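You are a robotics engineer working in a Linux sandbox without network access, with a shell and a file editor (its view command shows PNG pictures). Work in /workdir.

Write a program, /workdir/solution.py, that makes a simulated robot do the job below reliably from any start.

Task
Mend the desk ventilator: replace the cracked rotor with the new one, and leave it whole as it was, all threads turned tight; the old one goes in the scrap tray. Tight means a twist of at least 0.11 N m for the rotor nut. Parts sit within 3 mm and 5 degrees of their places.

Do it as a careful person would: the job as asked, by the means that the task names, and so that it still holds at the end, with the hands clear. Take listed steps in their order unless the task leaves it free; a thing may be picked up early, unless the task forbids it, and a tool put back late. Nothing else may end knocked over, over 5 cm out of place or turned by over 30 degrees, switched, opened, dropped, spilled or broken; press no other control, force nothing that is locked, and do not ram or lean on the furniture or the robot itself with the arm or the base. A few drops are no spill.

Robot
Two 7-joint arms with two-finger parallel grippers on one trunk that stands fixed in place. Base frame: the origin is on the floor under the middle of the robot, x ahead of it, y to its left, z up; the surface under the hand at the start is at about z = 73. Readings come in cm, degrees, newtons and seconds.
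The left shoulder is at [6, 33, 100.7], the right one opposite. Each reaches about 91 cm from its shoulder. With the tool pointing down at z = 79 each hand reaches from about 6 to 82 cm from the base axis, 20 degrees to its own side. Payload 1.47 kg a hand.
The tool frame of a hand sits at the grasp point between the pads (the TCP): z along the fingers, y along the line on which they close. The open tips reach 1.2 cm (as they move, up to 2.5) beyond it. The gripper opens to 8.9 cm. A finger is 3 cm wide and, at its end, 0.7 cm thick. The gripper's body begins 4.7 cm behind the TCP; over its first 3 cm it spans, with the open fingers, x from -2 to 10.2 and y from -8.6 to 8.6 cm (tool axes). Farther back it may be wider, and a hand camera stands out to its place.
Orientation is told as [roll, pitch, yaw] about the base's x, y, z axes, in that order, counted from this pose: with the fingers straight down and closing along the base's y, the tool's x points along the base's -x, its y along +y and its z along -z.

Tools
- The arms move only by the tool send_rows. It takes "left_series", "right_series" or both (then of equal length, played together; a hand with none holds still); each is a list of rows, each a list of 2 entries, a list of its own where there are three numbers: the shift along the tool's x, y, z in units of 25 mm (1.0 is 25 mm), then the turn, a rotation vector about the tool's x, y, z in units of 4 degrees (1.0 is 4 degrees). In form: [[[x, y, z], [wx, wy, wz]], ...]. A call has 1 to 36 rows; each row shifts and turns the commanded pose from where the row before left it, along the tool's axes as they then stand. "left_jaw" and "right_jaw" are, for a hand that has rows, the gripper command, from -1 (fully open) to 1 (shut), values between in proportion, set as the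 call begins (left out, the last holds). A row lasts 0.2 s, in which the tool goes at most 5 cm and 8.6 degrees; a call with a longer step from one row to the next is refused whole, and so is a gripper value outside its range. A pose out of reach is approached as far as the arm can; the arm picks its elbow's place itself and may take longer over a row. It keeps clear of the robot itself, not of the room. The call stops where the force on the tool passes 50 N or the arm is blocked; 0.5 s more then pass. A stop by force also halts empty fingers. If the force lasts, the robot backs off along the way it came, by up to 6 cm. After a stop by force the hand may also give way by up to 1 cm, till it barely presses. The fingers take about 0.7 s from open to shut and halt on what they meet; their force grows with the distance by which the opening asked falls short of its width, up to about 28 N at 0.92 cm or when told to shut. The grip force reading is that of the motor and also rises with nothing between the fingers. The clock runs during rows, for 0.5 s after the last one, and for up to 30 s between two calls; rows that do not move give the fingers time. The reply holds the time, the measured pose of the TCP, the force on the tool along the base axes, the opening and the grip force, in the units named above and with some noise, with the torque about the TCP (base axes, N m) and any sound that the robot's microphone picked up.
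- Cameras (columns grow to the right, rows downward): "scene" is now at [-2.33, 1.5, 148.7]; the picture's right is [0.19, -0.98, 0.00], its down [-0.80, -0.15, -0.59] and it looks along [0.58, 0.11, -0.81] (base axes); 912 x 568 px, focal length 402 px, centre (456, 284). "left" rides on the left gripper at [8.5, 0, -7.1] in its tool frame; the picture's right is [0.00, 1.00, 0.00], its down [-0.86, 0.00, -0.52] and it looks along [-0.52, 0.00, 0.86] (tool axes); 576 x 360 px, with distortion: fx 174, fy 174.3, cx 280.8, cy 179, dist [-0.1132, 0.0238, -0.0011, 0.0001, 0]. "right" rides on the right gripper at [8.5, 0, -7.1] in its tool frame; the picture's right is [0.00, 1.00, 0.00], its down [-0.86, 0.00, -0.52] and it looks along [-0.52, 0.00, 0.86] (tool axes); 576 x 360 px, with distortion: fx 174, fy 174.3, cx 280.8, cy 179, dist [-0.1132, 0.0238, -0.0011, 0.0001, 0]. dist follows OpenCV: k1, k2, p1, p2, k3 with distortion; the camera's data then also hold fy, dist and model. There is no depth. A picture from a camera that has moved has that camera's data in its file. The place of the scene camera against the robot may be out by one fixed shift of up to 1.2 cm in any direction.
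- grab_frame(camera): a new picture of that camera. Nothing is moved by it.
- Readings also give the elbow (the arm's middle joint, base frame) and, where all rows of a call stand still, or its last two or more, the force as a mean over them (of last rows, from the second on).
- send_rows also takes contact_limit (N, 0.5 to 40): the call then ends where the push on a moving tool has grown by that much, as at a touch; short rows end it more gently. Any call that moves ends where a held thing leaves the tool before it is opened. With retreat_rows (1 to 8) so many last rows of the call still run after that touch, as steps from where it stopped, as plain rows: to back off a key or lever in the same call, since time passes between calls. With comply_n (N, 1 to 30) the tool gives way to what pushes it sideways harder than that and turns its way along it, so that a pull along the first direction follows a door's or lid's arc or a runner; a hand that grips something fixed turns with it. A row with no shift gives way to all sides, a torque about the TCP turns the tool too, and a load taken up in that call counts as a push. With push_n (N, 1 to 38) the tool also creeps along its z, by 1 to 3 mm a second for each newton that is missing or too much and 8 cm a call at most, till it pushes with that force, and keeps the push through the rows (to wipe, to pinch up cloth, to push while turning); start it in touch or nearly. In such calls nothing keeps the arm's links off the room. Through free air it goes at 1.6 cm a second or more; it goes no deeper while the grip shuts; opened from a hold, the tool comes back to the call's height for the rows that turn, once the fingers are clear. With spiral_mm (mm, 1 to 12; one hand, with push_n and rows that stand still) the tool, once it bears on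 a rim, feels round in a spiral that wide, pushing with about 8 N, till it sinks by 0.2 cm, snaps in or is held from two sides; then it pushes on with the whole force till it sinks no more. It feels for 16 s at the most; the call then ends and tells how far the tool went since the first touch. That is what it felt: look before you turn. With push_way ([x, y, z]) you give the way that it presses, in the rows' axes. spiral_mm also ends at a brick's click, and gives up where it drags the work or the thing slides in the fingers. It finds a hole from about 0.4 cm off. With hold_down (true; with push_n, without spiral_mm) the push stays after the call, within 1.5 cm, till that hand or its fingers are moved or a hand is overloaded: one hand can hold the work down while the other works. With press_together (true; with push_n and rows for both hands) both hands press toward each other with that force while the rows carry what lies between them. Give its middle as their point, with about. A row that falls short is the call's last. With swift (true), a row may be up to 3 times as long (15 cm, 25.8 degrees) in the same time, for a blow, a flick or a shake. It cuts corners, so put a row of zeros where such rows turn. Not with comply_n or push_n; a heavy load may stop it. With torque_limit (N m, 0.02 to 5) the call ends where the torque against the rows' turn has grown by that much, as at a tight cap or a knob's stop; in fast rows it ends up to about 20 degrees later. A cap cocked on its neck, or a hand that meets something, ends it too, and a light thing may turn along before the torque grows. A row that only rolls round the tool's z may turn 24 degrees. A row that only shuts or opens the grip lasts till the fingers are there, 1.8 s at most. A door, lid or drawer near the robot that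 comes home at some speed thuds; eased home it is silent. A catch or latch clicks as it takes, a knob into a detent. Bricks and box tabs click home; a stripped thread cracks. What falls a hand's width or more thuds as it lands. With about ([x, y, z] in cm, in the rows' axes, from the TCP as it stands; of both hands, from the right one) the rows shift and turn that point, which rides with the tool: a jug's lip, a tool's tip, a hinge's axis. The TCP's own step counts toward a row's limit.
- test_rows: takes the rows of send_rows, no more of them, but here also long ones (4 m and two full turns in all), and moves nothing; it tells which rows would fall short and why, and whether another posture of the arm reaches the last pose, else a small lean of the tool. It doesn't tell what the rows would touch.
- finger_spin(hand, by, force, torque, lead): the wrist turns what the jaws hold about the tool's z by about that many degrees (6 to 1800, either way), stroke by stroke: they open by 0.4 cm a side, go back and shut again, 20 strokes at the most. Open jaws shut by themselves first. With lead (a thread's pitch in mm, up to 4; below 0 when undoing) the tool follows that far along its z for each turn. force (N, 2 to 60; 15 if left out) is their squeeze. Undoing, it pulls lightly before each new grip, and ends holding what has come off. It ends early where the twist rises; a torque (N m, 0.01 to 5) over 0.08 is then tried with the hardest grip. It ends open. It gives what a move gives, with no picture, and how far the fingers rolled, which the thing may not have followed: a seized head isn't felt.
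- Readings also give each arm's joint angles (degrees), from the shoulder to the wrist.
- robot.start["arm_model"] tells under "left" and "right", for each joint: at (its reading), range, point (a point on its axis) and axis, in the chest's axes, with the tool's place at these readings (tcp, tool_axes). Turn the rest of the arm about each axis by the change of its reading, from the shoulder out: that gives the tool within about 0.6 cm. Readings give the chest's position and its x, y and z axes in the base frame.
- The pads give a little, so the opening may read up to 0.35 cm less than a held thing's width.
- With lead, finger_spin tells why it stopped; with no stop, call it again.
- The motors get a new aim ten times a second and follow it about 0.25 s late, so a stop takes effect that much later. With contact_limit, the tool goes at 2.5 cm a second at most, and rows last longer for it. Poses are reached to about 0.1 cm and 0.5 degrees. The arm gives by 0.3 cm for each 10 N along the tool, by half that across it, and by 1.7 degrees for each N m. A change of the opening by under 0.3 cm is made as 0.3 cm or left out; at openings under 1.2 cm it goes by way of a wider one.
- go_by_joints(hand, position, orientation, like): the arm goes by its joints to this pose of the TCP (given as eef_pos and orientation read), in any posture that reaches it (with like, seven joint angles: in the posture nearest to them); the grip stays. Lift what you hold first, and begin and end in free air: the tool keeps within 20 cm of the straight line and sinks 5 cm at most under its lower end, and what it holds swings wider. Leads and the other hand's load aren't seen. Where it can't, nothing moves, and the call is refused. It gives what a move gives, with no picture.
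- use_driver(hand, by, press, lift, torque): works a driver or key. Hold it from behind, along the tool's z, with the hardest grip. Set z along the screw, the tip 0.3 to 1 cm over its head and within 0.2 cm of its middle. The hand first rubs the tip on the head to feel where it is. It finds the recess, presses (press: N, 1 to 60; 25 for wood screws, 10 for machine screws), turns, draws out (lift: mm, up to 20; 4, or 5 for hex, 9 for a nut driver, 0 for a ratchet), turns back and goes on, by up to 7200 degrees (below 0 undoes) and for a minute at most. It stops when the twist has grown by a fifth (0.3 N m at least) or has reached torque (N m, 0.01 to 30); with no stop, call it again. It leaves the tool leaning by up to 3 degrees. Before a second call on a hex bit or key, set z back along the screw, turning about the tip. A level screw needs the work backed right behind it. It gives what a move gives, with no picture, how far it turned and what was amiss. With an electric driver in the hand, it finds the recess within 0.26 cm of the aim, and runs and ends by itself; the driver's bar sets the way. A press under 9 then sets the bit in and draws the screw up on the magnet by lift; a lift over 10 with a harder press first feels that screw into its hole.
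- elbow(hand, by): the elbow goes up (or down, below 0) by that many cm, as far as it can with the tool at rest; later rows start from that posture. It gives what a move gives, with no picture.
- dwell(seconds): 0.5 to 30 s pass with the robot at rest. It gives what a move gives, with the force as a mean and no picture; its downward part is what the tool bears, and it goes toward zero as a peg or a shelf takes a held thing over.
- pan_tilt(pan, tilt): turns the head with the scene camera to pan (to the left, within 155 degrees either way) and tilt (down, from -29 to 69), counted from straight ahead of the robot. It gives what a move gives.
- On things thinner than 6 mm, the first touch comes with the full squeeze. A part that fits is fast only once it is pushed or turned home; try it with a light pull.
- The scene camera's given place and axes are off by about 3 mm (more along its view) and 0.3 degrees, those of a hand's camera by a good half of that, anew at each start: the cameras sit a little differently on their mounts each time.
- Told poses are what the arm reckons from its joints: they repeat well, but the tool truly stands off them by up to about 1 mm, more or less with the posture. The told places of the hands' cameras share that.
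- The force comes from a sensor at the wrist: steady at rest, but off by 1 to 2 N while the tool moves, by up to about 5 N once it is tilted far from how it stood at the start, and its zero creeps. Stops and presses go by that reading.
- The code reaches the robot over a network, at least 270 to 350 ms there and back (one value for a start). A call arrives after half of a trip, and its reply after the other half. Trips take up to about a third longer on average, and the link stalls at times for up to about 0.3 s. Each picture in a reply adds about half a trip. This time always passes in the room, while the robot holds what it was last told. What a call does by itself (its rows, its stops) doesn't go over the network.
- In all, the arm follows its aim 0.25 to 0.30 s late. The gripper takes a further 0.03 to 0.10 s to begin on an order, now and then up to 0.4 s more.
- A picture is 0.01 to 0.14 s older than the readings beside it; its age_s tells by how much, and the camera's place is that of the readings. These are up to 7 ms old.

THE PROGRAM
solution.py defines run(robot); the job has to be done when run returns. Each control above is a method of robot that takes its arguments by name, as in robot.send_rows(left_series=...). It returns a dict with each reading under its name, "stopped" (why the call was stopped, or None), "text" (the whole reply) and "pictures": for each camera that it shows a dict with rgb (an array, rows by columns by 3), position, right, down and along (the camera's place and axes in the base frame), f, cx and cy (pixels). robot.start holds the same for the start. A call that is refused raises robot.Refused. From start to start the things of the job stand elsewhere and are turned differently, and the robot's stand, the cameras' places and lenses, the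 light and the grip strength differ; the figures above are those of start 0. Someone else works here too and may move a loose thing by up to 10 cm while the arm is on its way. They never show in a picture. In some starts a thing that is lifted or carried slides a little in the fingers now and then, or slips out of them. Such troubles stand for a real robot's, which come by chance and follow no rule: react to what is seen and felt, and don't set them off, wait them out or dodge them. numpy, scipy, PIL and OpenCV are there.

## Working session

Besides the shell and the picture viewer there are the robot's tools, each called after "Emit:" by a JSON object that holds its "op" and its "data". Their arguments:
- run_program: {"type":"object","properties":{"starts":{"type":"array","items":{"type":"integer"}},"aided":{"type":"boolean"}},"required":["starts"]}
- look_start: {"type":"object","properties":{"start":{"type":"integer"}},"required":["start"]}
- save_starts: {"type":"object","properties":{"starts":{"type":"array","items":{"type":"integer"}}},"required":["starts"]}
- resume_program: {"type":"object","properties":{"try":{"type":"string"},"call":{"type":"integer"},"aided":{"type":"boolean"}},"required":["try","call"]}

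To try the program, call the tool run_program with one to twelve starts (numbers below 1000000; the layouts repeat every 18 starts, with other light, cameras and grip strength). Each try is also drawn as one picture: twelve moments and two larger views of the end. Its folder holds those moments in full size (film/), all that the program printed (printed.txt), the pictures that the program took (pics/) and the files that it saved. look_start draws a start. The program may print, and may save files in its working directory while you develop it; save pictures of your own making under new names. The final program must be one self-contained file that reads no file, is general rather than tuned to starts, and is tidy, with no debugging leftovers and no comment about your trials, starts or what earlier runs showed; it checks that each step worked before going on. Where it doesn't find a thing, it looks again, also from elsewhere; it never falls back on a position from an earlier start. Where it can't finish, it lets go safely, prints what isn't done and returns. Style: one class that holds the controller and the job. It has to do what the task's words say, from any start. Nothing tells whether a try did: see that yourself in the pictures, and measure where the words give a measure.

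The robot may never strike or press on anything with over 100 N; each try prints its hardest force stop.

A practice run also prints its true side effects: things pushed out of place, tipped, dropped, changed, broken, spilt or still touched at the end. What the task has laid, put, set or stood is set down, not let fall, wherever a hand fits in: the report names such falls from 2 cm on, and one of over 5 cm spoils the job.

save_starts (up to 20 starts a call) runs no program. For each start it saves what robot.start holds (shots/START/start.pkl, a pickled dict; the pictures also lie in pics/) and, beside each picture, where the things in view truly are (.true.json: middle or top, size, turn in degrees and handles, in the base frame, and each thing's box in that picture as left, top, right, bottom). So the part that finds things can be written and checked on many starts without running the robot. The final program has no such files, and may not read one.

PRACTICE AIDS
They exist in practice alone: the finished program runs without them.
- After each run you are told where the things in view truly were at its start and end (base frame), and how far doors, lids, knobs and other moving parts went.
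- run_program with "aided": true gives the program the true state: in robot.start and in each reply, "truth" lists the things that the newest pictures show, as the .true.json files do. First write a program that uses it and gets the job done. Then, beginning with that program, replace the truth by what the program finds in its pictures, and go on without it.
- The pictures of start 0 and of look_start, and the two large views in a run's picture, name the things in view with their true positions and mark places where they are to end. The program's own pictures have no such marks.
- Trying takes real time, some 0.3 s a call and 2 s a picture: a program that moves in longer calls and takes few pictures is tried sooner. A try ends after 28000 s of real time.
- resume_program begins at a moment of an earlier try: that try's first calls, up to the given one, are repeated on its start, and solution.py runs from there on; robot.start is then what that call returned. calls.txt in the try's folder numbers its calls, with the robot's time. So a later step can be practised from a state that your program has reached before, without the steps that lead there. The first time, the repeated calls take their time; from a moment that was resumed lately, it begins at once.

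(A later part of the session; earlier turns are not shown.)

```bash
cd /workdir && sed -n 420,900p dev/main.py
```

```text
            self.release(hand)

    # ---------------------------------------------------------------- looking

    def picture(self, camera):
        """A new picture, with its colours balanced on the table's green."""
        picture = dict(self.robot.grab_frame(camera=camera)["pictures"][camera])
        if camera in SIDE:
            picture["position"] = picture["position"] + self.pose(camera)[1] @ self.camera_shift[camera]
        rgb = picture["rgb"].astype(np.float32)
        red, green, blue = np.moveaxis(np.log(cv2.blur(rgb, (5, 5)) + 8), -1, 0)
        table = (abs(green - (red + blue) / 2 - 0.2) < 0.09) & (abs(red - blue) < 0.4)
        if table.mean() > 0.02:
            rgb *= np.float32([60, 75, 60]) / np.median(rgb[table], axis=0)
        picture["rgb"] = rgb
        return picture

    def scene(self, pan=5, tilt=52):
        """A picture from the head; the chart of the bare table is drawn anew from it."""
        if self.head != (pan, tilt):
            self.call("pan_tilt", pan=pan, tilt=tilt)
            self.head = pan, tilt
        picture = self.picture("scene")
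        bare = self.mask(self.plan(picture, self.grid(*WORKSPACE), TABLE), "table")
        self.chart = ndimage.distance_transform_edt(ndimage.binary_closing(bare)) * WORKSPACE[2]
        return picture

    def room(self, places):
        middle, half, cell = WORKSPACE
        return ndimage.map_coordinates(self.chart, np.moveaxis(places - middle + half, -1, 0) / cell, order=1)

    def look_around(self):
        """Pictures of the table from ever more viewpoints."""
        yield self.scene()
        for hand in SIDE:
            self.rest(hand)
        for pan in (30, -25, 5):
            yield self.scene(pan)
        for hand, place in (("left", (62, 16)), ("right", (56, -12)), ("left", (42, 0)), ("right", (42, -32))):
            self.rest(OTHER[hand])
            self.travel(hand, np.array(place, float), YAW[hand])
            yield self.picture(hand)

    def measure(self, hand, guess, height, yaw, see):
        """Hover over a feature until `see` finds it right under the tool; return its place."""
        self.travel(hand, guess, yaw, stay_low=height + STANDOFF > CARRY - 2.0)
        self.jaw(hand, 6.0)
        for _ in range(4):
            self.approach(hand, (*guess, height + STANDOFF))
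            self.view = self.picture(hand)
            place = see(self.view, guess)
            if place is None or np.linalg.norm(place - guess) < 0.6:
                return place
            if np.linalg.norm(place - guess) > 3.0:
                self.travel(hand, place, yaw)
            guess = place
        return None

    def calibrate(self, hand, guess, height, see):
        """Sight one feature from opposite yaws to learn how far the camera is off its told place."""
        places, frames = [], []
        for yaw in (90 * SIDE[hand], YAW[hand]):
            places.append(self.measure(hand, guess, height, yaw, see))
            frames.append(self.pose(hand)[1][:2, :2])
        if any(place is None for place in places):
            raise RuntimeError(f"the {hand} camera does not see the ventilator")
        shift = np.linalg.solve(frames[0] - frames[1], places[1] - places[0])
        if np.linalg.norm(shift) > 1.0:
            raise RuntimeError(f"the two views of the {hand} camera disagree")
        self.camera_shift[hand][:2] += shift

    def survey(self):
        """Measure where the ventilator stands and how it is turned."""
        for aside in ((0, 0), (-7, 0), (0, 7)):
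            centre = self.measure("left", self.centre + aside, RIM_HEIGHT, YAW["left"], self.see_rim)
            if centre is not None:
                self.centre, self.bearing = centre, self.see_lug(self.view, centre)
                return
        raise RuntimeError("the ventilator's rim is not in sight")

    def on_shaft(self, part):
        """Whether the picture of the latest survey shows this part on the ventilator's axis."""
        return self.see_part(self.view, self.centre, part, part.seat, 0.6 + part.radius / 5) is not None

    def sight(self, hand, part, guess, foot, yaw, within):
        see = partial(self.see_handle, part=part, foot=foot, within=within)
        return self.measure(hand, guess, foot + part.mark, yaw, see)

    def examine(self, hand, part, guess, yaw):
        """Hover over a part on the table; return its place (None if it is gone) and where its top points."""
        if not part.shape:
            return self.sight(hand, part, guess, TABLE, yaw, within=12.0), UP
        self.travel(hand, guess + CAMERA_ASIDE * self.heading(yaw), yaw)
        overhead = self.picture(hand)
        place = self.sight(hand, part, guess, TABLE, yaw, within=12.0)
        return (None, UP) if place is None else self.see_lie((overhead, self.view), place, part)

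    def find_loose(self, part):
        """Hover over a loose part; return the hand, its place, its foot's height and where its top points."""
        for picture in self.look_around():
            seen = self.see_part(picture, self.places.get(part.name, self.centre), part, TABLE, within=45.0)
            if seen is not None:
                hand = self.hand_for(part, seen)
                place, top = self.examine(hand, part, seen, self.clear_yaw(hand, part, seen))
                if place is not None:
                    return hand, place, TABLE, top
        self.rest("right")
        place, foot = self.find_on_ventilator(part)
        hand = self.hand_for(part, place)
        self.travel(hand, place, YAW[hand])
        return hand, place, foot, UP

    def find_on_ventilator(self, part):
        """Cross the lines of sight from two viewpoints to a part that lies on or in the ventilator."""
        eyes, ways = [], []
        for aside in ((0, 0), (-6, 0)):
            self.travel("left", self.centre + aside, YAW["left"])
            self.jaw("left", 8.8)
            picture = self.picture("left")
            place = self.see_handle(picture, self.centre, part, part.seat, within=12.0)
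            if place is not None:
                eyes.append(picture["position"])
                ways.append(np.append(place, part.seat + part.mark) - eyes[-1])
        if len(eyes) == 2:
            lengths = np.linalg.lstsq(np.column_stack([ways[0], -ways[1]]), eyes[1] - eyes[0], rcond=None)[0]
            first, second = np.array(eyes) + lengths[:, None] * np.array(ways)
            if np.linalg.norm(first - second) < 1.0 and np.linalg.norm(first[:2] - self.centre) < 13.0:
                return first[:2], first[2] - part.mark
        raise RuntimeError(f"the {part.name} is nowhere to be seen")

    def hand_for(self, part, place):
        """The part's own hand, unless the other one reaches the place better; the idle one rests."""
        hand = min(SIDE, key=lambda hand: self.strain(hand, place, 19.0) + 0.5 * (hand != part.hand))
        self.rest(OTHER[hand])
        return hand

    def find_tray(self):
        """Return the tray's place and whether the old rotor lies in it."""
        for picture in self.look_around():
            seen = self.see_tray(picture, self.centre + (5, 15), within=35.0)
            if seen is not None:
                self.rest("right")
                tray, holds_rotor = self.look_into_tray(seen)
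                if tray is not None:
                    return tray, holds_rotor
        raise RuntimeError("the scrap tray is nowhere to be seen")

    def look_into_tray(self, guess):
        lean, yaw = self.lean_for(guess), self.toward_shoulder("left", guess)
        self.travel("left", guess + (2 + 14 * np.sin(np.radians(lean))) * self.heading(yaw), yaw, lean)
        picture = self.picture("left")
        tray = self.see_tray(picture, guess, within=11.0)
        return tray, tray is not None and self.see_part(picture, tray, OLD_ROTOR, TRAY_FLOOR, 2.5) is not None

    def free_place(self, hand, part, room):
        """The free spot of table nearest to where this part is best kept."""
        if self.pose(hand)[0][0] < self.centre[0] - 8.0:
            self.rest(hand)     # from there the arm would hide the table
        self.scene()
        grid = self.grid(*WORKSPACE)
        liked = self.centre + PARKING["guard" if part == GUARD else part.hand]
        lack = (np.maximum(0, room - self.chart)
                + np.maximum(0, 20.5 + part.radius / 4 - np.linalg.norm(grid - self.centre, axis=-1))
                + np.maximum(0, grid[..., 1] - self.centre[1] - 28)
                + np.maximum(self.strain(hand, grid, 14.5), self.strain(part.hand, grid, 14.5)))
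        cost = 20 * lack + np.linalg.norm((grid - liked) * (2.5, 1), axis=-1)
        return grid[np.unravel_index(cost.argmin(), cost.shape)]

    # ---------------------------------------------------------------- pictures

    @staticmethod
    def grid(middle, half, cell):
        steps = np.arange(-half, half + cell / 2, cell)
        return np.stack(np.meshgrid(steps, steps, indexing="ij"), axis=-1) + middle

    @staticmethod
    def plan(picture, grid, height):
        """The picture's colours at these places of a level plane; black where it shows none."""
        rays = np.dstack([grid, np.full(grid.shape[:2], height)]) - picture["position"]
        depth = np.maximum(rays @ picture["along"], 1.0)
        x, y = rays @ picture["right"] / depth, rays @ picture["down"] / depth
        k1, k2, p1, p2, k3 = picture.get("dist", np.zeros(5))
        r2 = x * x + y * y
        radial = 1 + r2 * (k1 + r2 * (k2 + r2 * k3))
        u = (x * radial + 2 * p1 * x * y + p2 * (r2 + 2 * x * x)) * picture["f"] + picture["cx"]
        v = (y * radial + 2 * p2 * x * y + p1 * (r2 + 2 * y * y)) * picture.get("fy", picture["f"]) + picture["cy"]
        return cv2.remap(picture["rgb"], np.float32(u), np.float32(v), cv2.INTER_LINEAR)

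    @staticmethod
    def apparent(picture, points, height):
        """Where the lines of sight to these points cross a level plane."""
        rays = points - picture["position"]
        return (picture["position"] + rays * (height - picture["position"][2]) / rays[..., 2:])[..., :2]

    @staticmethod
    def mask(rgb, colour):
        rgb = cv2.blur(rgb, (3, 3))
        red, green, blue = np.moveaxis(np.log(rgb + 8), -1, 0)
        greenness = green - (red + blue) / 2
        if colour == "table":
            return (greenness > 0.1) & (abs(red - blue) < 0.35) & (green > red)
        if colour == "teal":
            under_glare = rgb[..., 1:].min(axis=-1) - rgb[..., 0] > 24
            return (((green - red > 0.55) & (blue - red > 0.35)) | under_glare) & (blue - green < 0.1)
        if colour == "red":
            return red - green > 0.5
        if colour == "blue":
            return (blue - red > 0.4) & (blue - green > 0.25)
        if colour == "brown":
            return (red - blue > 0.25) & (red - green > -0.08) & (red - green < 0.25)
        return (greenness < 0.1) & (rgb.min(axis=-1) < 80) & (rgb.max(axis=-1) > 0)

    def see_part(self, picture, guess, part, foot, within):
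        """The middle of the patch nearest to the guess that has the part's colour and size."""
        cell, height = max(0.05, within / 200), foot + part.mark
        grid = self.grid(guess, within + part.radius + 2.0, cell)
        rgb = self.plan(picture, grid, height)
        labels, _ = ndimage.label(ndimage.binary_fill_holes(self.mask(rgb, part.colour)))
        areas = np.bincount(labels.ravel()) * cell ** 2
        others = [place for name, place in self.places.items()
                  if name != part.name and {name, part.name} <= {"left clip", "right clip"}]
        found = []
        for label in np.flatnonzero((areas > 0.4 * part.area) & (areas < 2.2 * part.area)):
            patch = grid[labels == label]
            place = patch.mean(axis=0)
            if np.linalg.norm(place - guess) > within or np.linalg.norm(patch - place, axis=1).max() > 1.4 * part.radius + 1.5:
                continue
            if any(np.linalg.norm(place - other) < 2.5 for other in others):
                continue
            if foot != TABLE or self.lies_on_table(picture, np.append(place, height), part):
                found.append(place)
        return min(found, key=lambda place: np.linalg.norm(place - guess), default=None)

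    def lies_on_table(self, picture, point, part):
        """Tell a loose part from things of its colour on the ventilator, on cans and on leaflets."""
        if np.linalg.norm(self.apparent(picture, point, RIM_HEIGHT) - self.centre) < 12.5:
            return False
        ways = self.heading(np.arange(0, 360, 4))
        inside, outside = (self.mask(self.plan(picture, point[:2] + radii[:, None, None] * ways, point[2]), "table").mean()
                           for radii in (part.radius * np.arange(0.3, 0.6, 0.05), part.radius + np.arange(1.2, 2.4, 0.2)))
        return inside < 0.6 and outside > (0.45 if part.shape else 0.25)

    def see_handle(self, picture, guess, part, foot, within):
        """Where a part is gripped: the middle of its patch, or the bore in a rotor's hub."""
        place = self.see_part(picture, guess, part, foot, within)
        if place is None or "rotor" not in part.name:
            return place
        bore, contrast = self.see_bore(picture, place, foot + part.mark, within=2.2, ring=0.8)
        return bore if contrast > 0.3 else None

    def see_bore(self, picture, guess, height, within, ring):
        """The dot near the guess that differs most from a ring round it, and by how much it is darker."""
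        grid = self.grid(guess, within, 0.05)
        around = np.concatenate([[[0, 0]], ring * self.heading(np.arange(0, 360, 45))])
        light = [ndimage.gaussian_filter(np.log(self.plan(picture, grid + aside, height).max(axis=-1) + 8), 3)
                 for aside in around]
        contrast = np.min(light[1:], axis=0) - light[0]
        return grid[np.unravel_index(contrast.argmax(), contrast.shape)], contrast.max()

    def see_lie(self, pictures, place, part):
        """A small part's middle and where its top points: the way of lying that suits all pictures best."""
        lies = [(0, 0), (180, 0)] + [(part.tilt, way) for way in range(0, 360, 10)]
        turns = Rotation.from_euler("yz", lies, degrees=True).as_matrix()
        scores = np.zeros(len(lies))
        for picture in pictures:
            patch = self.see_part(picture, place, part, TABLE, within=1.5)
            if patch is not None:
                fits, middles = zip(*self.match_outlines(picture, patch, part, turns))
                scores += fits
        best = scores.argmax()
        return middles[best] if best else place, turns[best][:, 2]

    def match_outlines(self, picture, patch, part, turns):
        """For each turn of a part, how well its outline and its bore suit the patch, and where it then lies."""
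        height, half, cell = TABLE + part.mark, 3.0, 0.05
        grid = self.grid(patch, half, cell)
        seen = ndimage.binary_fill_holes(self.mask(self.plan(picture, grid, height), part.colour))
        circle = self.heading(np.arange(0, 360, 15))
        drums = np.array([[(*(radius * way), level - 1.0) for way in circle for level in (bottom, top)]
                          for bottom, top, radius in part.shape])

        def outline(points):
            drawn = np.zeros(seen.shape, np.uint8)
            for drum in (self.apparent(picture, points, height) - patch + half) / cell:
                cv2.fillConvexPoly(drawn, cv2.convexHull(np.int32(drum[:, ::-1].round())), 1)
            return drawn > 0

        for turn in turns:
            points, top = drums @ turn.T, turn[:, 2]
            middle = np.append(patch, TABLE - points[..., 2].min())
            middle[:2] += patch - grid[outline(points + middle)].mean(axis=0)
            drawn = outline(points + middle)
            fit = (drawn & seen).sum() / (drawn | seen).sum()
            mouth = middle - top
            sight = picture["position"] - mouth
            if sight @ top < -0.3 * np.linalg.norm(sight):
                contrast = self.see_bore(picture, mouth[:2], mouth[2], within=0.4, ring=0.5)[1]
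                fit += 0.06 if contrast > 0.15 else -0.06
            yield fit, middle[:2]

    def see_rim(self, picture, guess):
        """The middle of the ventilator's rim, from its outer edge on the camera's side."""
        ways = self.heading(self.bearing_of(-picture["down"]) + np.arange(-110, 111, 2))
        middles = self.grid(guess, 11.0, 0.25).reshape(-1, 1, 2)
        inner, outer = (self.plan(picture, middles + (RIM_RADIUS + beyond) * ways[::2], RIM_HEIGHT).min(axis=-1)
                        for beyond in (-0.2, 0.35))
        step = np.clip(np.log((inner + 8) / (outer + 8)), -0.6, 0.6).mean(axis=1)
        middle = middles[step.argmax(), 0]
        radii = RIM_RADIUS + np.arange(-0.8, 0.8, 0.02)
        for _ in range(2):
            white = self.plan(picture, middle + radii[:, None, None] * ways, RIM_HEIGHT).min(axis=-1)
            slope = ndimage.gaussian_filter(white, (6, 0.7), order=(1, 0), mode="nearest")
            edge = radii[20:-20][slope[20:-20].argmin(axis=0)]
            fit = least_squares(lambda circle: ways @ circle[:2] + circle[2] - edge, [0, 0, RIM_RADIUS],
                                loss="cauchy", f_scale=0.05)
            middle = middle + fit.x[:2]
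        return middle if step.max() > 0.2 and np.mean(abs(fit.fun) < 0.1) > 0.4 else None

    def see_lug(self, picture, centre):
        """The bearing of the left lug, bare or with its clip on: it is redder than the table behind it."""
        angles, radii = np.arange(45, 135, 0.2), np.arange(10.5, 11.6, 0.1)
        light = np.log(self.plan(picture, centre + radii[:, None, None] * self.heading(angles), RIM_HEIGHT) + 8)
        level = np.median(light[..., 0] - 0.7 * light[..., 1], axis=0)
        labels, count = ndimage.label(level > np.percentile(level, 35) + 0.15)
        spans = [angles[labels == label] for label in range(1, count + 1)]
        bearings = [span.mean() for span in spans if 11 < np.ptp(span) < 22]
        if not bearings and self.bearing is None:
            raise RuntimeError("the ventilator's lug is not in sight")
        return min(bearings, key=lambda bearing: abs(bearing - (self.bearing or 90)), default=self.bearing)

    def see_tray(self, picture, guess, within):
        """The middle of the best match to a dark square of the tray's size."""
        cell, margin = 0.2, 16.0
        grid = self.grid(guess, within + margin, cell)
        dark = np.float32(self.mask(self.plan(picture, grid, TRAY_RIM), "dark"))
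        offsets = self.grid((0, 0), margin, cell)
        best = np.full(2, -1.0)
        for angle in range(0, 90, 5):
            beyond = abs(offsets @ self.heading(np.array([angle, angle + 90])).T).max(axis=-1) - TRAY_WIDTH / 2
            inside, around = beyond < 0, (beyond >= 0) & (beyond < 2.0)
            pattern = np.float32(inside / inside.sum() - around / around.sum())
            best = np.maximum(cv2.matchTemplate(dark, pattern, cv2.TM_CCORR), best if angle else -1)
        peak = np.array(np.unravel_index(best.argmax(), best.shape))
        return guess - within + peak * cell if best.max() > 0.5 else None

    # ---------------------------------------------------------------- geometry

    def peg(self, hand):
        return self.centre + SIDE[hand] * PEG_RADIUS * self.heading(self.bearing) + self.peg_shift[hand]

    @staticmethod
    def heading(angle):
        return np.stack([np.cos(np.radians(angle)), np.sin(np.radians(angle))], axis=-1)

    @staticmethod
    def bearing_of(way):
        return np.degrees(np.arctan2(way[1], way[0]))

    @staticmethod
    def between(first, second):
        return abs((first - second + 180) % 360 - 180)

    def toward_shoulder(self, hand, place):
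        """The yaw at which the wrist joint is centred over a place."""
        return SIDE[hand] * (SIDE[hand] * self.bearing_of(np.subtract(SHOULDER[hand], place[:2])) % 360)

    @staticmethod
    def strain(hand, places, span):
        """How far places lie outside a band round the arm's best reach, or across on the other side."""
        off_reach = abs(np.linalg.norm(places - SHOULDER[hand], axis=-1) - 49.5)
        return np.maximum(0, np.maximum(off_reach, -SIDE[hand] * places[..., 1] - 5.0) - span)

    @staticmethod
    def lean_for(place):
        """How far the left tool has to lean to reach a place."""
        beyond = np.linalg.norm(place - SHOULDER["left"]) - 68.0
        return np.degrees(np.arcsin(np.clip(beyond / 24.0, 0, 0.58)))

    @staticmethod
    def lean_rise(lean):
        """How much lower the fingers' lowest corner lies when the tool leans."""
        return FINGERTIP * (np.cos(np.radians(lean)) - 1) + 1.5 * np.sin(np.radians(lean))

    def clear_yaw(self, hand, part, place, wanted=None):
        """The yaw nearest to the wanted one at which the hand, low over a place, keeps off everything."""
        middle = self.toward_shoulder(hand, place)
        if wanted is None:
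            wanted = SIDE[hand] * min(abs(YAW[hand]), abs(middle) + 120)

        def cost(yaw):
            frame = self.heading(np.array([yaw + 180, yaw + 90]))
            body = place + [(12, 0), (0, 7), (0, -7)] @ frame
            fingers = place + [(1.5, 3.6), (1.5, -3.6), (-1.5, 3.6), (-1.5, -3.6)] @ frame
            lack = max(0.0, 15.0 - np.linalg.norm(body - self.centre, axis=1).min())
            lack += max(0.0, body[0, 1] - max(self.centre[1] + 36.0, place[1]))
            if part.shape:
                lack += 2 * np.sum(self.room(fingers) < 0.4) + 0.7 * np.sum(self.room(body) < 0.4)
            return lack + self.between(yaw, wanted) / 200
        return min((SIDE[hand] * yaw for yaw in range(0, 331, 15) if abs(yaw - abs(middle)) < 160), key=cost)

    @classmethod
    def axes(cls, yaw, lean=0.0, toward=None):
        """The tool's axes, pointing down, with the wrist leaning toward a bearing (the yaw's own)."""
        hinge = np.append(cls.heading((yaw if toward is None else toward) + 90), 0)
        turn = Rotation.from_rotvec(np.radians(lean) * hinge) * Rotation.from_euler("z", yaw, degrees=True)
        return turn.as_matrix() * [-1, 1, -1]

    def pose(self, hand):
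        turn = Rotation.from_euler("xyz", self.state[hand + "_orientation"], degrees=True)
        return np.array(self.state[hand + "_eef_pos"], float), turn.as_matrix() * [-1, 1, -1]

    # ---------------------------------------------------------------- moving

    def call(self, control, **arguments):
        self.state = getattr(self.robot, control)(**arguments)
        for hand in filter(self.held.get, SIDE):
            self.check_grip(hand, self.held[hand])

    def send(self, hand, rows, **options):
        self.call("send_rows", **{hand + "_series": rows}, **options)

    def jaw(self, hand, gap):
        if abs(self.state[hand + "_finger_gap"] - gap) > 0.3:
            self.send(hand, [STILL], **{hand + "_jaw": 1 - gap / 4.44})

    def move(self, hand, point, axes=None, step=2.5, **options):
        """Go straight to a pose; only a move with a contact limit may be stopped short."""
        start, frame = self.pose(hand)
        way = np.subtract(point, start)
        turn = Rotation.from_matrix(frame.T @ (frame if axes is None else axes)).as_rotvec()
        count = int(min(36, max(1, np.ceil(np.linalg.norm(way) / step), np.ceil(np.linalg.norm(turn) / 0.11))))
        rows = [[(way @ frame @ Rotation.from_rotvec(turn * i / count).as_matrix() / count / 2.5).tolist(),
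                 (np.degrees(turn) / count / 4).tolist()] for i in range(count)]
        self.send(hand, rows, **options)
        if self.state["stopped"] and "contact_limit" not in options:
            self.yaw[hand] = None
            raise RuntimeError(self.state["stopped"])

    def shift(self, hand, up, step):
        self.move(hand, self.pose(hand)[0] + [0, 0, up], step=step)

    def approach(self, hand, point):
        """Go to a point near the work, ready to stop at a touch."""
        if np.linalg.norm(self.pose(hand)[0] - point) > 0.25:
            self.move(hand, point, self.aim[hand], step=0.5, contact_limit=8)
            if self.state["stopped"]:
                raise RuntimeError(f"the {hand} hand met something on its way")

    def settle(self, hand, point):
        """Approach a point and take out what is left of the error."""
        self.approach(hand, point)
        for _ in range(2):
            error = np.subtract(point, self.pose(hand)[0])
            if np.linalg.norm(error) > 1.0:
                raise RuntimeError(f"the {hand} hand does not reach its place")
            if np.linalg.norm(error[:2]) < 0.06:
                break
            self.move(hand, point - 0.3 * error)

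    def touch(self, hand, lowest):
        self.move(hand, (*self.pose(hand)[0][:2], lowest), step=0.2, contact_limit=2.5)
        if not self.state["stopped"]:
            raise RuntimeError("nothing was felt under the hand")

    def rise(self, hand):
        if self.pressing[hand] and not self.held[hand]:
            self.release(hand)
        self.ease(hand)
        up = CARRY - self.pose(hand)[0][2]
        if up > 1.0:
            self.shift(hand, up, step=2.0)

    def travel(self, hand, place, yaw, lean=0.0, stay_low=False):
        """Go over a place at carrying height; a wide turn of the wrist is made at the resting place."""
        if self.yaw[hand] is None or abs(yaw - self.yaw[hand]) > 50:
            self.rest(hand)
            self.swing(hand, yaw)
        self.yaw[hand], self.aim[hand] = yaw, self.axes(yaw, lean)
        if np.linalg.norm(self.pose(hand)[0][:2] - place) > 1.0:
            self.rise(hand)
        elif stay_low:
```

```bash
cd /workdir && sed -n 900,930p dev/main.py; cat dev/log.py; cat dev/drop3.py; cat dev/ed.py; cat dev/pk.py; cat dev/f.sh; ls; ls runs* 2>/dev/null | tail -20
```

```text
        elif stay_low:
            return
        self.move(hand, (*place, np.clip(self.pose(hand)[0][2], CARRY, CARRY + 2)), self.aim[hand])

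    def rest(self, hand):
        """Go to the resting place; by the joints if the posture is unknown or the elbow has wandered."""
        if np.linalg.norm(self.pose(hand)[0] - REST[hand]) > 1.0:
            self.rise(hand)
            if self.yaw[hand] is not None and abs(self.state[hand + "_joint angles"][2]) < 50:
                self.move(hand, REST[hand], self.axes(self.yaw[hand]))
                return
            self.yaw[hand] = None
            try:
                self.swing(hand, YAW[hand])
            except self.robot.Refused:
                self.move(hand, REST[hand], self.axes(self.bearing_of(self.pose(hand)[1][:, 1]) - 90))
                self.swing(hand, YAW[hand])

    def swing(self, hand, yaw):
        """Take up a yaw at the resting place, with the elbow up and the wrist well within its range."""
        if yaw != self.yaw[hand] or np.linalg.norm(self.pose(hand)[0] - REST[hand]) > 1.0:
            middle = abs(self.toward_shoulder(hand, REST[hand]))
            self.call("go_by_joints", hand=hand, position=list(REST[hand]),
                      orientation=[0, 0, (yaw + 180) % 360 - 180],
                      like=[180 - middle, -16, 0, 122, 0, 75, SIDE[hand] * yaw - middle])
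            self.yaw[hand] = yaw


def run(robot):
    VentilatorMender(robot).run()


import pickle, sys
_log=open('log.txt','w'); _print=print
def print(*a):
    _print(*a,file=_log,flush=True)
    if str(a[0]).startswith(('Setback','Not done','Done')): _print(*a)
NAMES={'left clip':'guard clip','right clip':'guard clip','guard':'front guard','nut':'rotor nut','old rotor':'cracked rotor','new rotor':'new rotor'}
class Logged(VentilatorMender):
    n=0; truth=None; ncall=0
    def __init__(s, robot):
        super().__init__(robot); s.known={}; s.note(robot.start)
    def note(s, r):
        if not r.get('truth'): return
        new=r['truth']; keep=[]
        for t in s.truth or []:
            same=[n for n in new if n['name']==t['name']]
            if not same or (t['name']=='guard clip' and len(same)==1 and abs(same[0]['centre'][1]-t['centre'][1])>8): keep.append(t)
        s.truth=new+keep
    def true_xy(s, name, near=None):
        out=[]
        for t in s.truth or []:
            if t['name']==name:
                c=np.array(t.get('centre') or t['top'],float)
                if 'rotor' in name and 'nut' not in name: c[:2]-=0.6*s.heading(t['yaw'])
                out.append((c,t))
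        if not out: return None,None
        return min(out,key=lambda o:0 if near is None else np.linalg.norm(o[0][:2]-near[:2]))
    def call(s, control, **a):
        s.state=getattr(s.robot,control)(**a); s.ncall+=1; s.note(s.state)
        L=s.state; h=a.get('hand') or ('right' if 'right_series' in a else 'left')
        fr=[f.name for f in __import__('traceback').extract_stack()[:-1] if f.name not in('send','call','move','run','attempt','<module>') and hasattr(s,f.name)]
        opts={k:v for k,v in a.items() if k in('push_n','spiral_mm','by','torque')}
        extra=[l[:110] for l in L['text'].split('\n') if not l.startswith(('t:','left_','right_','chest','head','left joints','right joints','stops so'))]
        extra=['TOUCH' if 'changed by as much' in l else l for l in extra]
        p=s.held[h]; inh=''
        if p and s.truth:
            c,t=s.true_xy(NAMES[p.name],s.pose(h)[0])
            if c is not None: inh=' inhand %s tilt %s'%(np.round((c-s.pose(h)[0])@s.pose(h)[1],2).tolist(),t.get('tilt'))
        print(f"#{s.ncall} {L['t']} {'>'.join(fr)} {h[0]} {opts or ''} p={L[h+'_eef_pos']} o={L[h+'_orientation']} F={L[h+'_force']} Tz={L[h+'_wrist_torque'][2]} gap={L[h+'_finger_gap']} J={[round(j) for j in L[h+'_joint angles']]}{inh} {extra or ''}".replace(', ',','))
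        for hand in filter(s.held.get, SIDE): s.check_grip(hand, s.held[hand])
    def picture(s, camera):
        real=s.robot
        class Tap:
            def grab_frame(_, camera):
                s.reply=real.grab_frame(camera=camera); return s.reply
        s.robot=Tap()
        try: pic=super().picture(camera)
        finally: s.robot=real
        s.ncall+=1; s.note(s.reply); s.n+=1
        fr=[f.name for f in __import__('traceback').extract_stack()[:-1] if f.name not in('run','attempt','<module>') and hasattr(s,f.name)]
        raw=dict(s.reply['pictures'][camera]); rgb=raw.pop('rgb')
        raw['png']=cv2.imencode('.png',rgb)[1]
        pickle.dump(dict(pic=raw,cam=camera,where=fr,truth=s.reply.get('truth'),shift=s.camera_shift.get(camera),centre=s.centre,places=s.places,state={k:v for k,v in s.state.items() if k not in('pictures','truth','arm_model')}),open(f'p{s.n:03d}.pkl','wb'))
        print(f"#{s.ncall} PIC {s.n} {camera} {'>'.join(fr)}")
        for t in s.reply.get('truth') or []:
            if t['name']=='guard clip':
                old=s.known.setdefault('clips',[]); c=np.array(t['centre'])
                if not any(np.linalg.norm(o-c)<0.3 for o in old[-3:]): print('      CLIP',t['centre'],t['tilt']); old.append(c)
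                continue
            if 'centre' not in t and t['name']!='scrap': continue
            c=np.array(t.get('centre') or t['top']); k=t['name']
            if k in NAMES.values() or k in('scrap','desk ventilator'):
                o=s.known.get(k)
                if o is not None and (np.linalg.norm(o[0]-c)>0.25 or (k=='desk ventilator' and abs(o[1]-t['yaw'])>1)): print('      CHANGED',k,o[0].tolist(),o[1],'->',c.tolist(),t['yaw'],t.get('tilt'))
                s.known[k]=(c,t['yaw'])
        return pic
    def see_lie(s,pictures,place,part):
        m,top=super().see_lie(pictures,place,part)
        c,t=s.true_xy(NAMES[part.name],place)
        print('      LIE',part.name,m.round(2),top.round(2),'true',None if c is None else (c.tolist(),t['tilt'],t['yaw']))
        return m,top
Main=Logged
def run(robot):
    Main(robot).run()

class Drops(Logged):
    def samples(s, hand, part, place, yaw):
        p0=s.pose(hand)[0]; v=s.view
        s.approach(hand,(*(place+8.0*s.heading(yaw)),p0[2]+1)); s.picture(hand)
        s.move(hand,(*(place+8.0*s.heading(yaw)),CARRY)); s.picture(hand)
        s.view=v
    def run(s):
        s.centre=np.array([58.9,-2.0]); s.bearing=90.; s.camera_shift['left'][:2]=(-0.34,0.14)
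        s.places={'nut':np.array([26,3.1]),'left clip':np.array([32.5,-2.5]),'right clip':np.array([40.9,-29.]),'guard':np.array([35,-16.5])}
        s.let_go()
        part=NUT._replace(hand='right'); h='right'; tips=3
        def drop():
            s.pick_up(part)
            place=s.free_place(h,part,11.0); across=s.toward_shoulder(h,place)-80
            s.travel(h,place,across); s.set_down(h,place,TABLE)
            for i in range(tips+1):
                place=s.sight(h,part,place,TABLE,across,5.0)
                m,top=s.see_lie(s.view,place,part)
                s.samples(h,part,place,across)
                if i<tips: s.tip(h,part,place,across)
            print('Setback: tipped',part.name)
        try: drop()
        except Exception as t: print('Setback',t)
        s.let_go()
        s.attempt('recover',lambda:(s.pick_up(NUT),s.park('left'))); s.let_go()
        s.scene()
Main=Drops
class Ed:
    def __init__(s,f='/workdir/dev/main.py'): s.f=f; s.s=open(f).read()
    def rep(s,a,b):
        assert s.s.count(a)==1,(s.s.count(a),a); s.s=s.s.replace(a,b)
    def save(s): open(s.f,'w').write(s.s)
import sys,pickle,cv2,glob,numpy as np
# pk.py run_glob where_substring cols scale -> /tmp/a.png
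def load(f):
    d=pickle.load(open(f,'rb')); d['pic']['rgb']=cv2.imdecode(d['pic'].pop('png'),1); d['file']=f; return d
if __name__=='__main__':
    ims=[]
    for f in sorted(glob.glob(f'/workdir/runs/{sys.argv[1]}/p[0-9]*.pkl')):
        d=load(f)
        sel=sys.argv[2]
        if (sel[0].isdigit() and str(int(f[-7:-4])) in sel.split(',')) or (not sel[0].isdigit() and all(w in d['cam']+':'+'>'.join(d['where']) for w in sel.split('+'))):
            im=d['pic']['rgb'][...,::-1]; sc=float(sys.argv[4])*576/im.shape[1]
            im=cv2.resize(im,(int(576*float(sys.argv[4])),int(360*float(sys.argv[4]))),interpolation=cv2.INTER_AREA)
            cv2.putText(im,f.split('/')[-2]+' '+f[-7:-4],(2,12),0,0.4,(0,255,255),1); ims.append(im)
    c=int(sys.argv[3]); ims+= [ims[0]*0]*(-len(ims)%c)
    cv2.imwrite('/tmp/a.png',np.vstack([np.hstack(ims[i:i+c]) for i in range(0,len(ims),c)]))
#!/bin/bash
sed 's/ o=\[[^]]*\]//; s/ J=\[[^]]*\]//; s/the commanded pose.*//; s/the left tool went since the first touch/went/; s/the right tool went since the first touch/went/; s/stopped in row . (\(left\|right\) hand): //' | cut -c1-${1:-200}
dev
log.txt
pics
runs
shots
solution.py
start0
027_start1
028_start1
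029_start1
030_start1
031_start1
032_start14
032_start15
032_start3
033_start18
033_start19
033_start20
033_start21
033_start22
033_start23
033_start24
033_start25
033_start26
033_start27
033_start34
033_start35
```

```bash
cd /workdir && for r in 033_start18 033_start24; do echo == $r; cat runs/$r/printed.txt | head -30; grep -n -E "^#(9[5-9]|1[0-3][0-9]) " runs/$r/log.txt | dev/f.sh 220 | head -50; done
```

```text
== 033_start18
Setback in 'take the guard off': the guard is not in the fingers
Setback in 'take the guard off': the left hand met something on its way
Setback in 'take the guard off': the left hand met something on its way
Setback in 'take the guard off': the left hand met something on its way
Setback in 'take the guard off': the left hand met something on its way
Not done: take the guard off; unscrew the nut; put the old rotor in the scrap tray; fit the new rotor; screw the nut on tight; fit the guard; fit the left clip; fit the right clip
95:#95 230.0 take_clip_off>put_aside>rest>rise>shift r  p=[40.47,-26.92,95.01] F=[0.1,0.0,0.0] Tz=0.0 gap=3.77 
96:#96 232.7 take_clip_off>put_aside>rest r  p=[44.08,-41.98,103.92] F=[-0.1,0.2,0.0] Tz=0.0 gap=3.77 
97:#97 236.0 take_guard_off>survey>measure>travel l  p=[58.99,-1.86,97.02] F=[-0.1,0.0,0.1] Tz=-0.01 gap=1.59 
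98:#98 237.5 take_guard_off>survey>measure>jaw l  p=[58.91,-1.85,96.95] F=[-0.2,-0.1,0.0] Tz=0.01 gap=5.99 
99:#99 239.7 take_guard_off>survey>measure>approach l  p=[59.0,-1.94,94.45] F=[-0.3,0.0,-0.2] Tz=0.01 gap=5.99 
100:#100 PIC 14 left take_guard_off>survey>measure
101:#101 243.0 take_guard_off>sight>measure>approach l  p=[58.95,-1.84,98.12] F=[-0.3,-0.1,-0.5] Tz=0.01 gap=5.99 
102:#102 PIC 15 left take_guard_off>sight>measure
103:#103 246.2 take_guard_off>grip>settle>approach l  p=[58.82,-1.84,94.24] F=[-0.1,0.0,-0.2] Tz=0.01 gap=5.99 
104:#104 247.3 take_guard_off>grip>settle l  p=[58.93,-1.83,94.29] F=[-0.1,0.0,0.0] Tz=0.0 gap=5.99 
105:#105 249.4 take_guard_off>grip l  p=[58.85,-1.84,91.8] F=[-0.1,0.0,0.2] Tz=0.0 gap=5.99 
106:#106 251.2 take_guard_off>grip>jaw l  p=[58.86,-1.8,91.79] F=[-0.1,-0.1,0.0] Tz=0.0 gap=4.11 
107:#107 253.1 take_guard_off>shift l  p=[58.86,-1.87,93.28] F=[-0.2,-0.1,-0.6] Tz=0.0 gap=4.11 
108:#108 254.2 take_guard_off>take>rise>shift l  p=[58.77,-1.81,94.88] F=[-0.1,-0.1,-0.7] Tz=0.01 gap=4.11 
109:#109 PIC 16 scene take_guard_off>put_aside>park>free_place>scene
110:#110 256.9 take_guard_off>put_aside>park>travel l  p=[45.6,-8.98,95.01] F=[-0.6,-0.4,-0.4] Tz=0.01 gap=0.0 ['the held thing left the tool; 
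112:#111 261.3 let_go>rest l  p=[44.06,21.91,103.98] F=[-0.1,-0.1,-0.1] Tz=0.01 gap=0.0 
113:#112 265.4 take_guard_off>survey>measure>travel l  p=[58.83,-1.77,97.11] F=[-0.1,0.0,0.0] Tz=0.0 gap=0.0 
114:#113 267.7 take_guard_off>survey>measure>jaw l  p=[58.86,-1.87,96.95] F=[-0.1,0.0,0.1] Tz=0.0 gap=5.99 
115:#114 269.8 take_guard_off>survey>measure>approach l  p=[58.94,-1.8,94.48] F=[0.0,-0.1,0.2] Tz=0.01 gap=5.99 
116:#115 PIC 17 left take_guard_off>survey>measure
117:#116 273.1 take_guard_off>sight>measure>approach l  p=[58.91,-1.86,98.08] F=[0.0,0.1,-0.1] Tz=0.0 gap=5.99 
118:#117 PIC 18 left take_guard_off>sight>measure
119:#118 PIC 19 scene take_guard_off>put_aside>pick_up>find_loose>look_around>scene
120:#119 277.8 take_guard_off>put_aside>pick_up>find_loose>examine>sight>measure>travel>rest l  p=[44.06,22.0,104.0] F=[-0.2,0.0,-0.1] Tz=0.0 gap=5.99 
121:#120 283.0 take_guard_off>put_aside>pick_up>find_loose>examine>sight>measure>travel>swing l  p=[44.01,22.0,104.0] F=[0.0,-0.1,-0.1] Tz=0.0 gap=5.99 
122:#121 286.7 take_guard_off>put_aside>pick_up>find_loose>examine>sight>measure>travel l  p=[52.41,-10.84,96.99] F=[0.1,0.1,0.2] Tz=0.01 gap=5.99 
123:#122 291.2 take_guard_off>put_aside>pick_up>find_loose>examine>sight>measure>approach l  p=[52.3,-11.22,89.32] F=[0.1,-0.9,0.6] Tz=-0.01 gap=5.99 ['TOUCH']
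125:#123 292.6 let_go>withdraw>release>jaw l  p=[52.3,-11.12,89.32] F=[0.0,-0.2,0.0] Tz=0.01 gap=7.58 
126:#124 294.1 let_go>withdraw>release>shift l  p=[52.28,-11.13,92.4] F=[-0.1,-0.1,-0.3] Tz=0.01 gap=7.58 
127:#125 295.4 let_go>rest>rise>shift l  p=[52.3,-11.12,94.91] F=[-0.1,0.1,-0.2] Tz=0.01 gap=7.58 
128:#126 299.4 let_go>rest l  p=[43.88,21.94,104.04] F=[-0.2,0.1,-0.2] Tz=0.0 gap=7.58 
129:#127 304.6 take_guard_off>survey>measure>travel>swing l  p=[43.98,22.03,104.02] F=[-0.1,-0.1,0.0] Tz=0.01 gap=7.58 
130:#128 307.9 take_guard_off>survey>measure>travel l  p=[58.83,-1.86,96.84] F=[-0.1,0.3,0.1] Tz=0.01 gap=7.58 
131:#129 309.2 take_guard_off>survey>measure>jaw l  p=[58.8,-1.86,96.86] F=[-0.1,0.1,-0.1] Tz=0.02 gap=5.99 
132:#130 311.1 take_guard_off>survey>measure>approach l  p=[59.0,-1.89,94.44] F=[-0.1,-0.1,-0.1] Tz=0.01 gap=5.99 
133:#131 PIC 20 left take_guard_off>survey>measure
134:#132 314.4 take_guard_off>sight>measure>approach l  p=[58.91,-1.86,98.12] F=[-0.1,0.0,-0.3] Tz=0.0 gap=5.99 
135:#133 PIC 21 left take_guard_off>sight>measure
136:#134 PIC 22 scene take_guard_off>put_aside>pick_up>find_loose>look_around>scene
137:#135 319.2 take_guard_off>put_aside>pick_up>find_loose>examine>sight>measure>travel>rest l  p=[43.91,21.93,104.0] F=[0.0,0.0,0.0] Tz=0.0 gap=5.99 
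138:#136 324.4 take_guard_off>put_aside>pick_up>find_loose>examine>sight>measure>travel>swing l  p=[44.03,22.0,103.99] F=[-0.1,0.2,0.1] Tz=0.01 gap=5.99 
139:#137 328.1 take_guard_off>put_aside>pick_up>find_loose>examine>sight>measure>travel l  p=[52.3,-11.22,97.01] F=[0.1,-0.2,0.3] Tz=0.01 gap=5.99 
140:#138 332.9 take_guard_off>put_aside>pick_up>find_loose>examine>sight>measure>approach l  p=[52.27,-11.55,89.19] F=[-0.3,-0.3,0.8] Tz=0.02 gap=5.77 ['TOUCH']
142:#139 334.3 let_go>withdraw>release>jaw l  p=[52.25,-11.26,88.97] F=[0.0,0.0,0.0] Tz=0.0 gap=7.4 
== 033_start24
Setback in 'take the guard off': the guard is not in the fingers
Setback in 'take the guard off': the left hand met something on its way
Setback in 'take the guard off': the left hand met something on its way
Setback in 'take the guard off': the left hand met something on its way
Setback in 'take the guard off': the left hand met something on its way
Not done: take the guard off; unscrew the nut; put the old rotor in the scrap tray; fit the new rotor; screw the nut on tight; fit the guard; fit the left clip; fit the right clip
95:#95 228.4 take_clip_off>put_aside>park>set_down>release>shift r  p=[44.95,-24.03,79.26] F=[0.0,0.0,0.4] Tz=0.01 gap=3.89 
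96:#96 230.9 take_clip_off>put_aside>rest>rise>shift r  p=[45.07,-24.11,94.96] F=[-0.1,0.3,-0.2] Tz=0.0 gap=3.89 
97:#97 233.5 take_clip_off>put_aside>rest r  p=[44.02,-42.04,103.88] F=[0.0,0.1,-0.4] Tz=0.01 gap=3.89 
98:#98 236.9 take_guard_off>survey>measure>travel l  p=[63.9,3.01,97.04] F=[0.0,-0.3,-0.5] Tz=-0.01 gap=1.6 
99:#99 238.4 take_guard_off>survey>measure>jaw l  p=[63.88,3.03,97.08] F=[0.0,-0.1,-0.2] Tz=-0.01 gap=5.99 
100:#100 240.5 take_guard_off>survey>measure>approach l  p=[64.03,3.05,94.35] F=[-0.2,-0.4,0.0] Tz=0.0 gap=5.99 
101:#101 PIC 14 left take_guard_off>survey>measure
102:#102 243.6 take_guard_off>sight>measure>approach l  p=[63.79,2.97,98.09] F=[-0.1,0.0,-0.4] Tz=0.0 gap=5.99 
103:#103 PIC 15 left take_guard_off>sight>measure
104:#104 246.7 take_guard_off>grip>settle>approach l  p=[63.78,3.01,94.25] F=[0.1,-0.3,-0.3] Tz=-0.01 gap=5.99 
105:#105 248.7 take_guard_off>grip l  p=[63.87,3.08,91.78] F=[-0.1,-0.3,-0.3] Tz=0.0 gap=5.99 
106:#106 250.5 take_guard_off>grip>jaw l  p=[63.87,3.08,91.78] F=[-0.4,-0.1,0.4] Tz=0.0 gap=4.12 
107:#107 252.4 take_guard_off>shift l  p=[63.85,3.11,93.27] F=[-0.2,-0.1,-0.7] Tz=0.0 gap=4.12 
108:#108 253.5 take_guard_off>take>rise>shift l  p=[63.8,3.12,94.85] F=[-0.1,-0.1,-1.0] Tz=0.0 gap=4.12 
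109:#109 PIC 16 scene take_guard_off>put_aside>park>free_place>scene
110:#110 256.1 take_guard_off>put_aside>park>travel l  p=[53.5,-2.16,95.07] F=[-0.2,0.0,-0.3] Tz=-0.01 gap=0.0 ['the held thing left the tool; 
112:#111 259.1 let_go>rest l  p=[43.92,22.02,103.95] F=[-0.4,-0.4,-0.2] Tz=0.0 gap=0.0 
113:#112 262.4 take_guard_off>survey>measure>travel l  p=[63.89,2.93,97.04] F=[0.1,-0.1,0.0] Tz=-0.01 gap=0.0 
114:#113 263.9 take_guard_off>survey>measure>jaw l  p=[63.89,2.97,97.03] F=[-0.1,-0.2,-0.1] Tz=-0.01 gap=5.99 
115:#114 265.9 take_guard_off>survey>measure>approach l  p=[63.9,2.94,94.39] F=[-0.1,-0.3,0.0] Tz=-0.01 gap=5.99 
116:#115 PIC 17 left take_guard_off>survey>measure
117:#116 269.1 take_guard_off>sight>measure>approach l  p=[63.77,3.02,98.19] F=[-0.1,-0.1,-0.4] Tz=0.0 gap=5.99 
118:#117 PIC 18 left take_guard_off>sight>measure
119:#118 PIC 19 scene take_guard_off>put_aside>pick_up>find_loose>look_around>scene
120:#119 273.7 take_guard_off>put_aside>pick_up>find_loose>examine>sight>measure>travel>rest l  p=[43.97,22.1,103.87] F=[0.0,-0.2,-0.1] Tz=-0.01 gap=5.99 
121:#120 279.1 take_guard_off>put_aside>pick_up>find_loose>examine>sight>measure>travel>swing l  p=[43.99,21.98,104.02] F=[0.0,-0.3,-0.1] Tz=-0.01 gap=5.99 
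122:#121 282.8 take_guard_off>put_aside>pick_up>find_loose>examine>sight>measure>travel l  p=[55.67,-5.59,96.9] F=[0.0,-0.2,-0.3] Tz=-0.01 gap=5.99 
123:#122 287.2 take_guard_off>put_aside>pick_up>find_loose>examine>sight>measure>approach l  p=[55.82,-5.74,89.74] F=[-0.5,-0.4,1.2] Tz=0.01 gap=5.99 ['TOUCH']
125:#123 288.6 let_go>withdraw>release>jaw l  p=[55.81,-5.69,89.69] F=[-0.2,-0.2,0.0] Tz=-0.01 gap=7.59 
126:#124 290.1 let_go>withdraw>release>shift l  p=[55.75,-5.65,92.64] F=[0.0,-0.2,-0.4] Tz=-0.01 gap=7.59 
127:#125 291.4 let_go>rest>rise>shift l  p=[55.76,-5.69,95.04] F=[-0.1,-0.2,0.0] Tz=-0.01 gap=7.59 
128:#126 294.9 let_go>rest l  p=[44.03,21.95,104.11] F=[-0.2,-0.3,-0.1] Tz=-0.01 gap=7.59 
129:#127 300.3 take_guard_off>survey>measure>travel>swing l  p=[44.02,21.97,104.05] F=[0.0,-0.1,-0.1] Tz=-0.01 gap=7.59 
130:#128 303.7 take_guard_off>survey>measure>travel l  p=[63.79,3.06,96.89] F=[0.0,-0.2,-0.5] Tz=-0.01 gap=7.59 
131:#129 305.0 take_guard_off>survey>measure>jaw l  p=[63.78,3.08,96.92] F=[-0.3,-0.2,-0.3] Tz=-0.01 gap=5.99 
132:#130 307.1 take_guard_off>survey>measure>approach l  p=[63.84,2.99,94.36] F=[-0.2,-0.3,-0.3] Tz=0.0 gap=5.99 
133:#131 PIC 20 left take_guard_off>survey>measure
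134:#132 310.2 take_guard_off>sight>measure>approach l  p=[63.85,2.97,98.18] F=[-0.1,-0.1,-0.4] Tz=-0.01 gap=5.99 
135:#133 PIC 21 left take_guard_off>sight>measure
136:#134 PIC 22 scene take_guard_off>put_aside>pick_up>find_loose>look_around>scene
137:#135 314.7 take_guard_off>put_aside>pick_up>find_loose>examine>sight>measure>travel>rest l  p=[43.99,22.06,103.97] F=[-0.2,-0.3,-0.5] Tz=0.0 gap=5.99 
138:#136 320.1 take_guard_off>put_aside>pick_up>find_loose>examine>sight>measure>travel>swing l  p=[44.0,22.0,104.0] F=[-0.3,-0.2,-0.2] Tz=-0.01 gap=5.99 
139:#137 323.6 take_guard_off>put_aside>pick_up>find_loose>examine>sight>measure>travel l  p=[55.63,-5.83,97.12] F=[-0.2,-0.5,0.3] Tz=0.01 gap=5.99 
140:#138 328.1 take_guard_off>put_aside>pick_up>find_loose>examine>sight>measure>approach l  p=[55.63,-5.88,89.54] F=[-1.3,-0.8,1.4] Tz=0.03 gap=6.05 ['TOUCH']
142:#139 329.3 let_go>withdraw>release>jaw l  p=[55.6,-5.77,89.55] F=[-0.3,-0.1,-0.2] Tz=-0.01 gap=7.64 
```

```bash
cd /workdir && python3 dev/pk.py "033_start18" "17,18,19" 2 1.3; cp /tmp/a.png /tmp/b.png; python3 dev/pk.py "033_start24" "17,18,19" 2 1.3; ls runs/033_start18 | head -50; tail -30 runs/033_start18/calls.txt | cut -c1-200
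```

```text
calls.txt
film
film.png
log.txt
p001.pkl
p002.pkl
p003.pkl
p004.pkl
p005.pkl
p006.pkl
p007.pkl
p008.pkl
p009.pkl
p010.pkl
p011.pkl
p012.pkl
p013.pkl
p014.pkl
p015.pkl
p016.pkl
p017.pkl
p018.pkl
p019.pkl
p020.pkl
p021.pkl
p022.pkl
p023.pkl
p024.pkl
p025.pkl
p026.pkl
p027.pkl
p028.pkl
pics
printed.txt
solution.py
145 350.8 s send_rows
146 352.9 s send_rows
147 353.3 s grab_frame
148 356.1 s send_rows
149 356.5 s grab_frame
150 357.1 s grab_frame
151 360.9 s send_rows
152 366.4 s go_by_joints
153 370.1 s send_rows
154 374.6 s send_rows
155 375.9 s send_rows
156 377.5 s send_rows
157 378.8 s send_rows
158 382.6 s send_rows
159 388.1 s go_by_joints
160 391.5 s send_rows
161 392.8 s send_rows
162 394.9 s send_rows
163 395.2 s grab_frame
164 398.1 s send_rows
165 398.4 s grab_frame
166 399.1 s grab_frame
167 402.8 s send_rows
168 408.3 s go_by_joints
169 412.1 s send_rows
170 416.4 s send_rows
171 417.7 s send_rows
172 419.3 s send_rows
173 420.6 s send_rows
174 424.7 s send_rows
```

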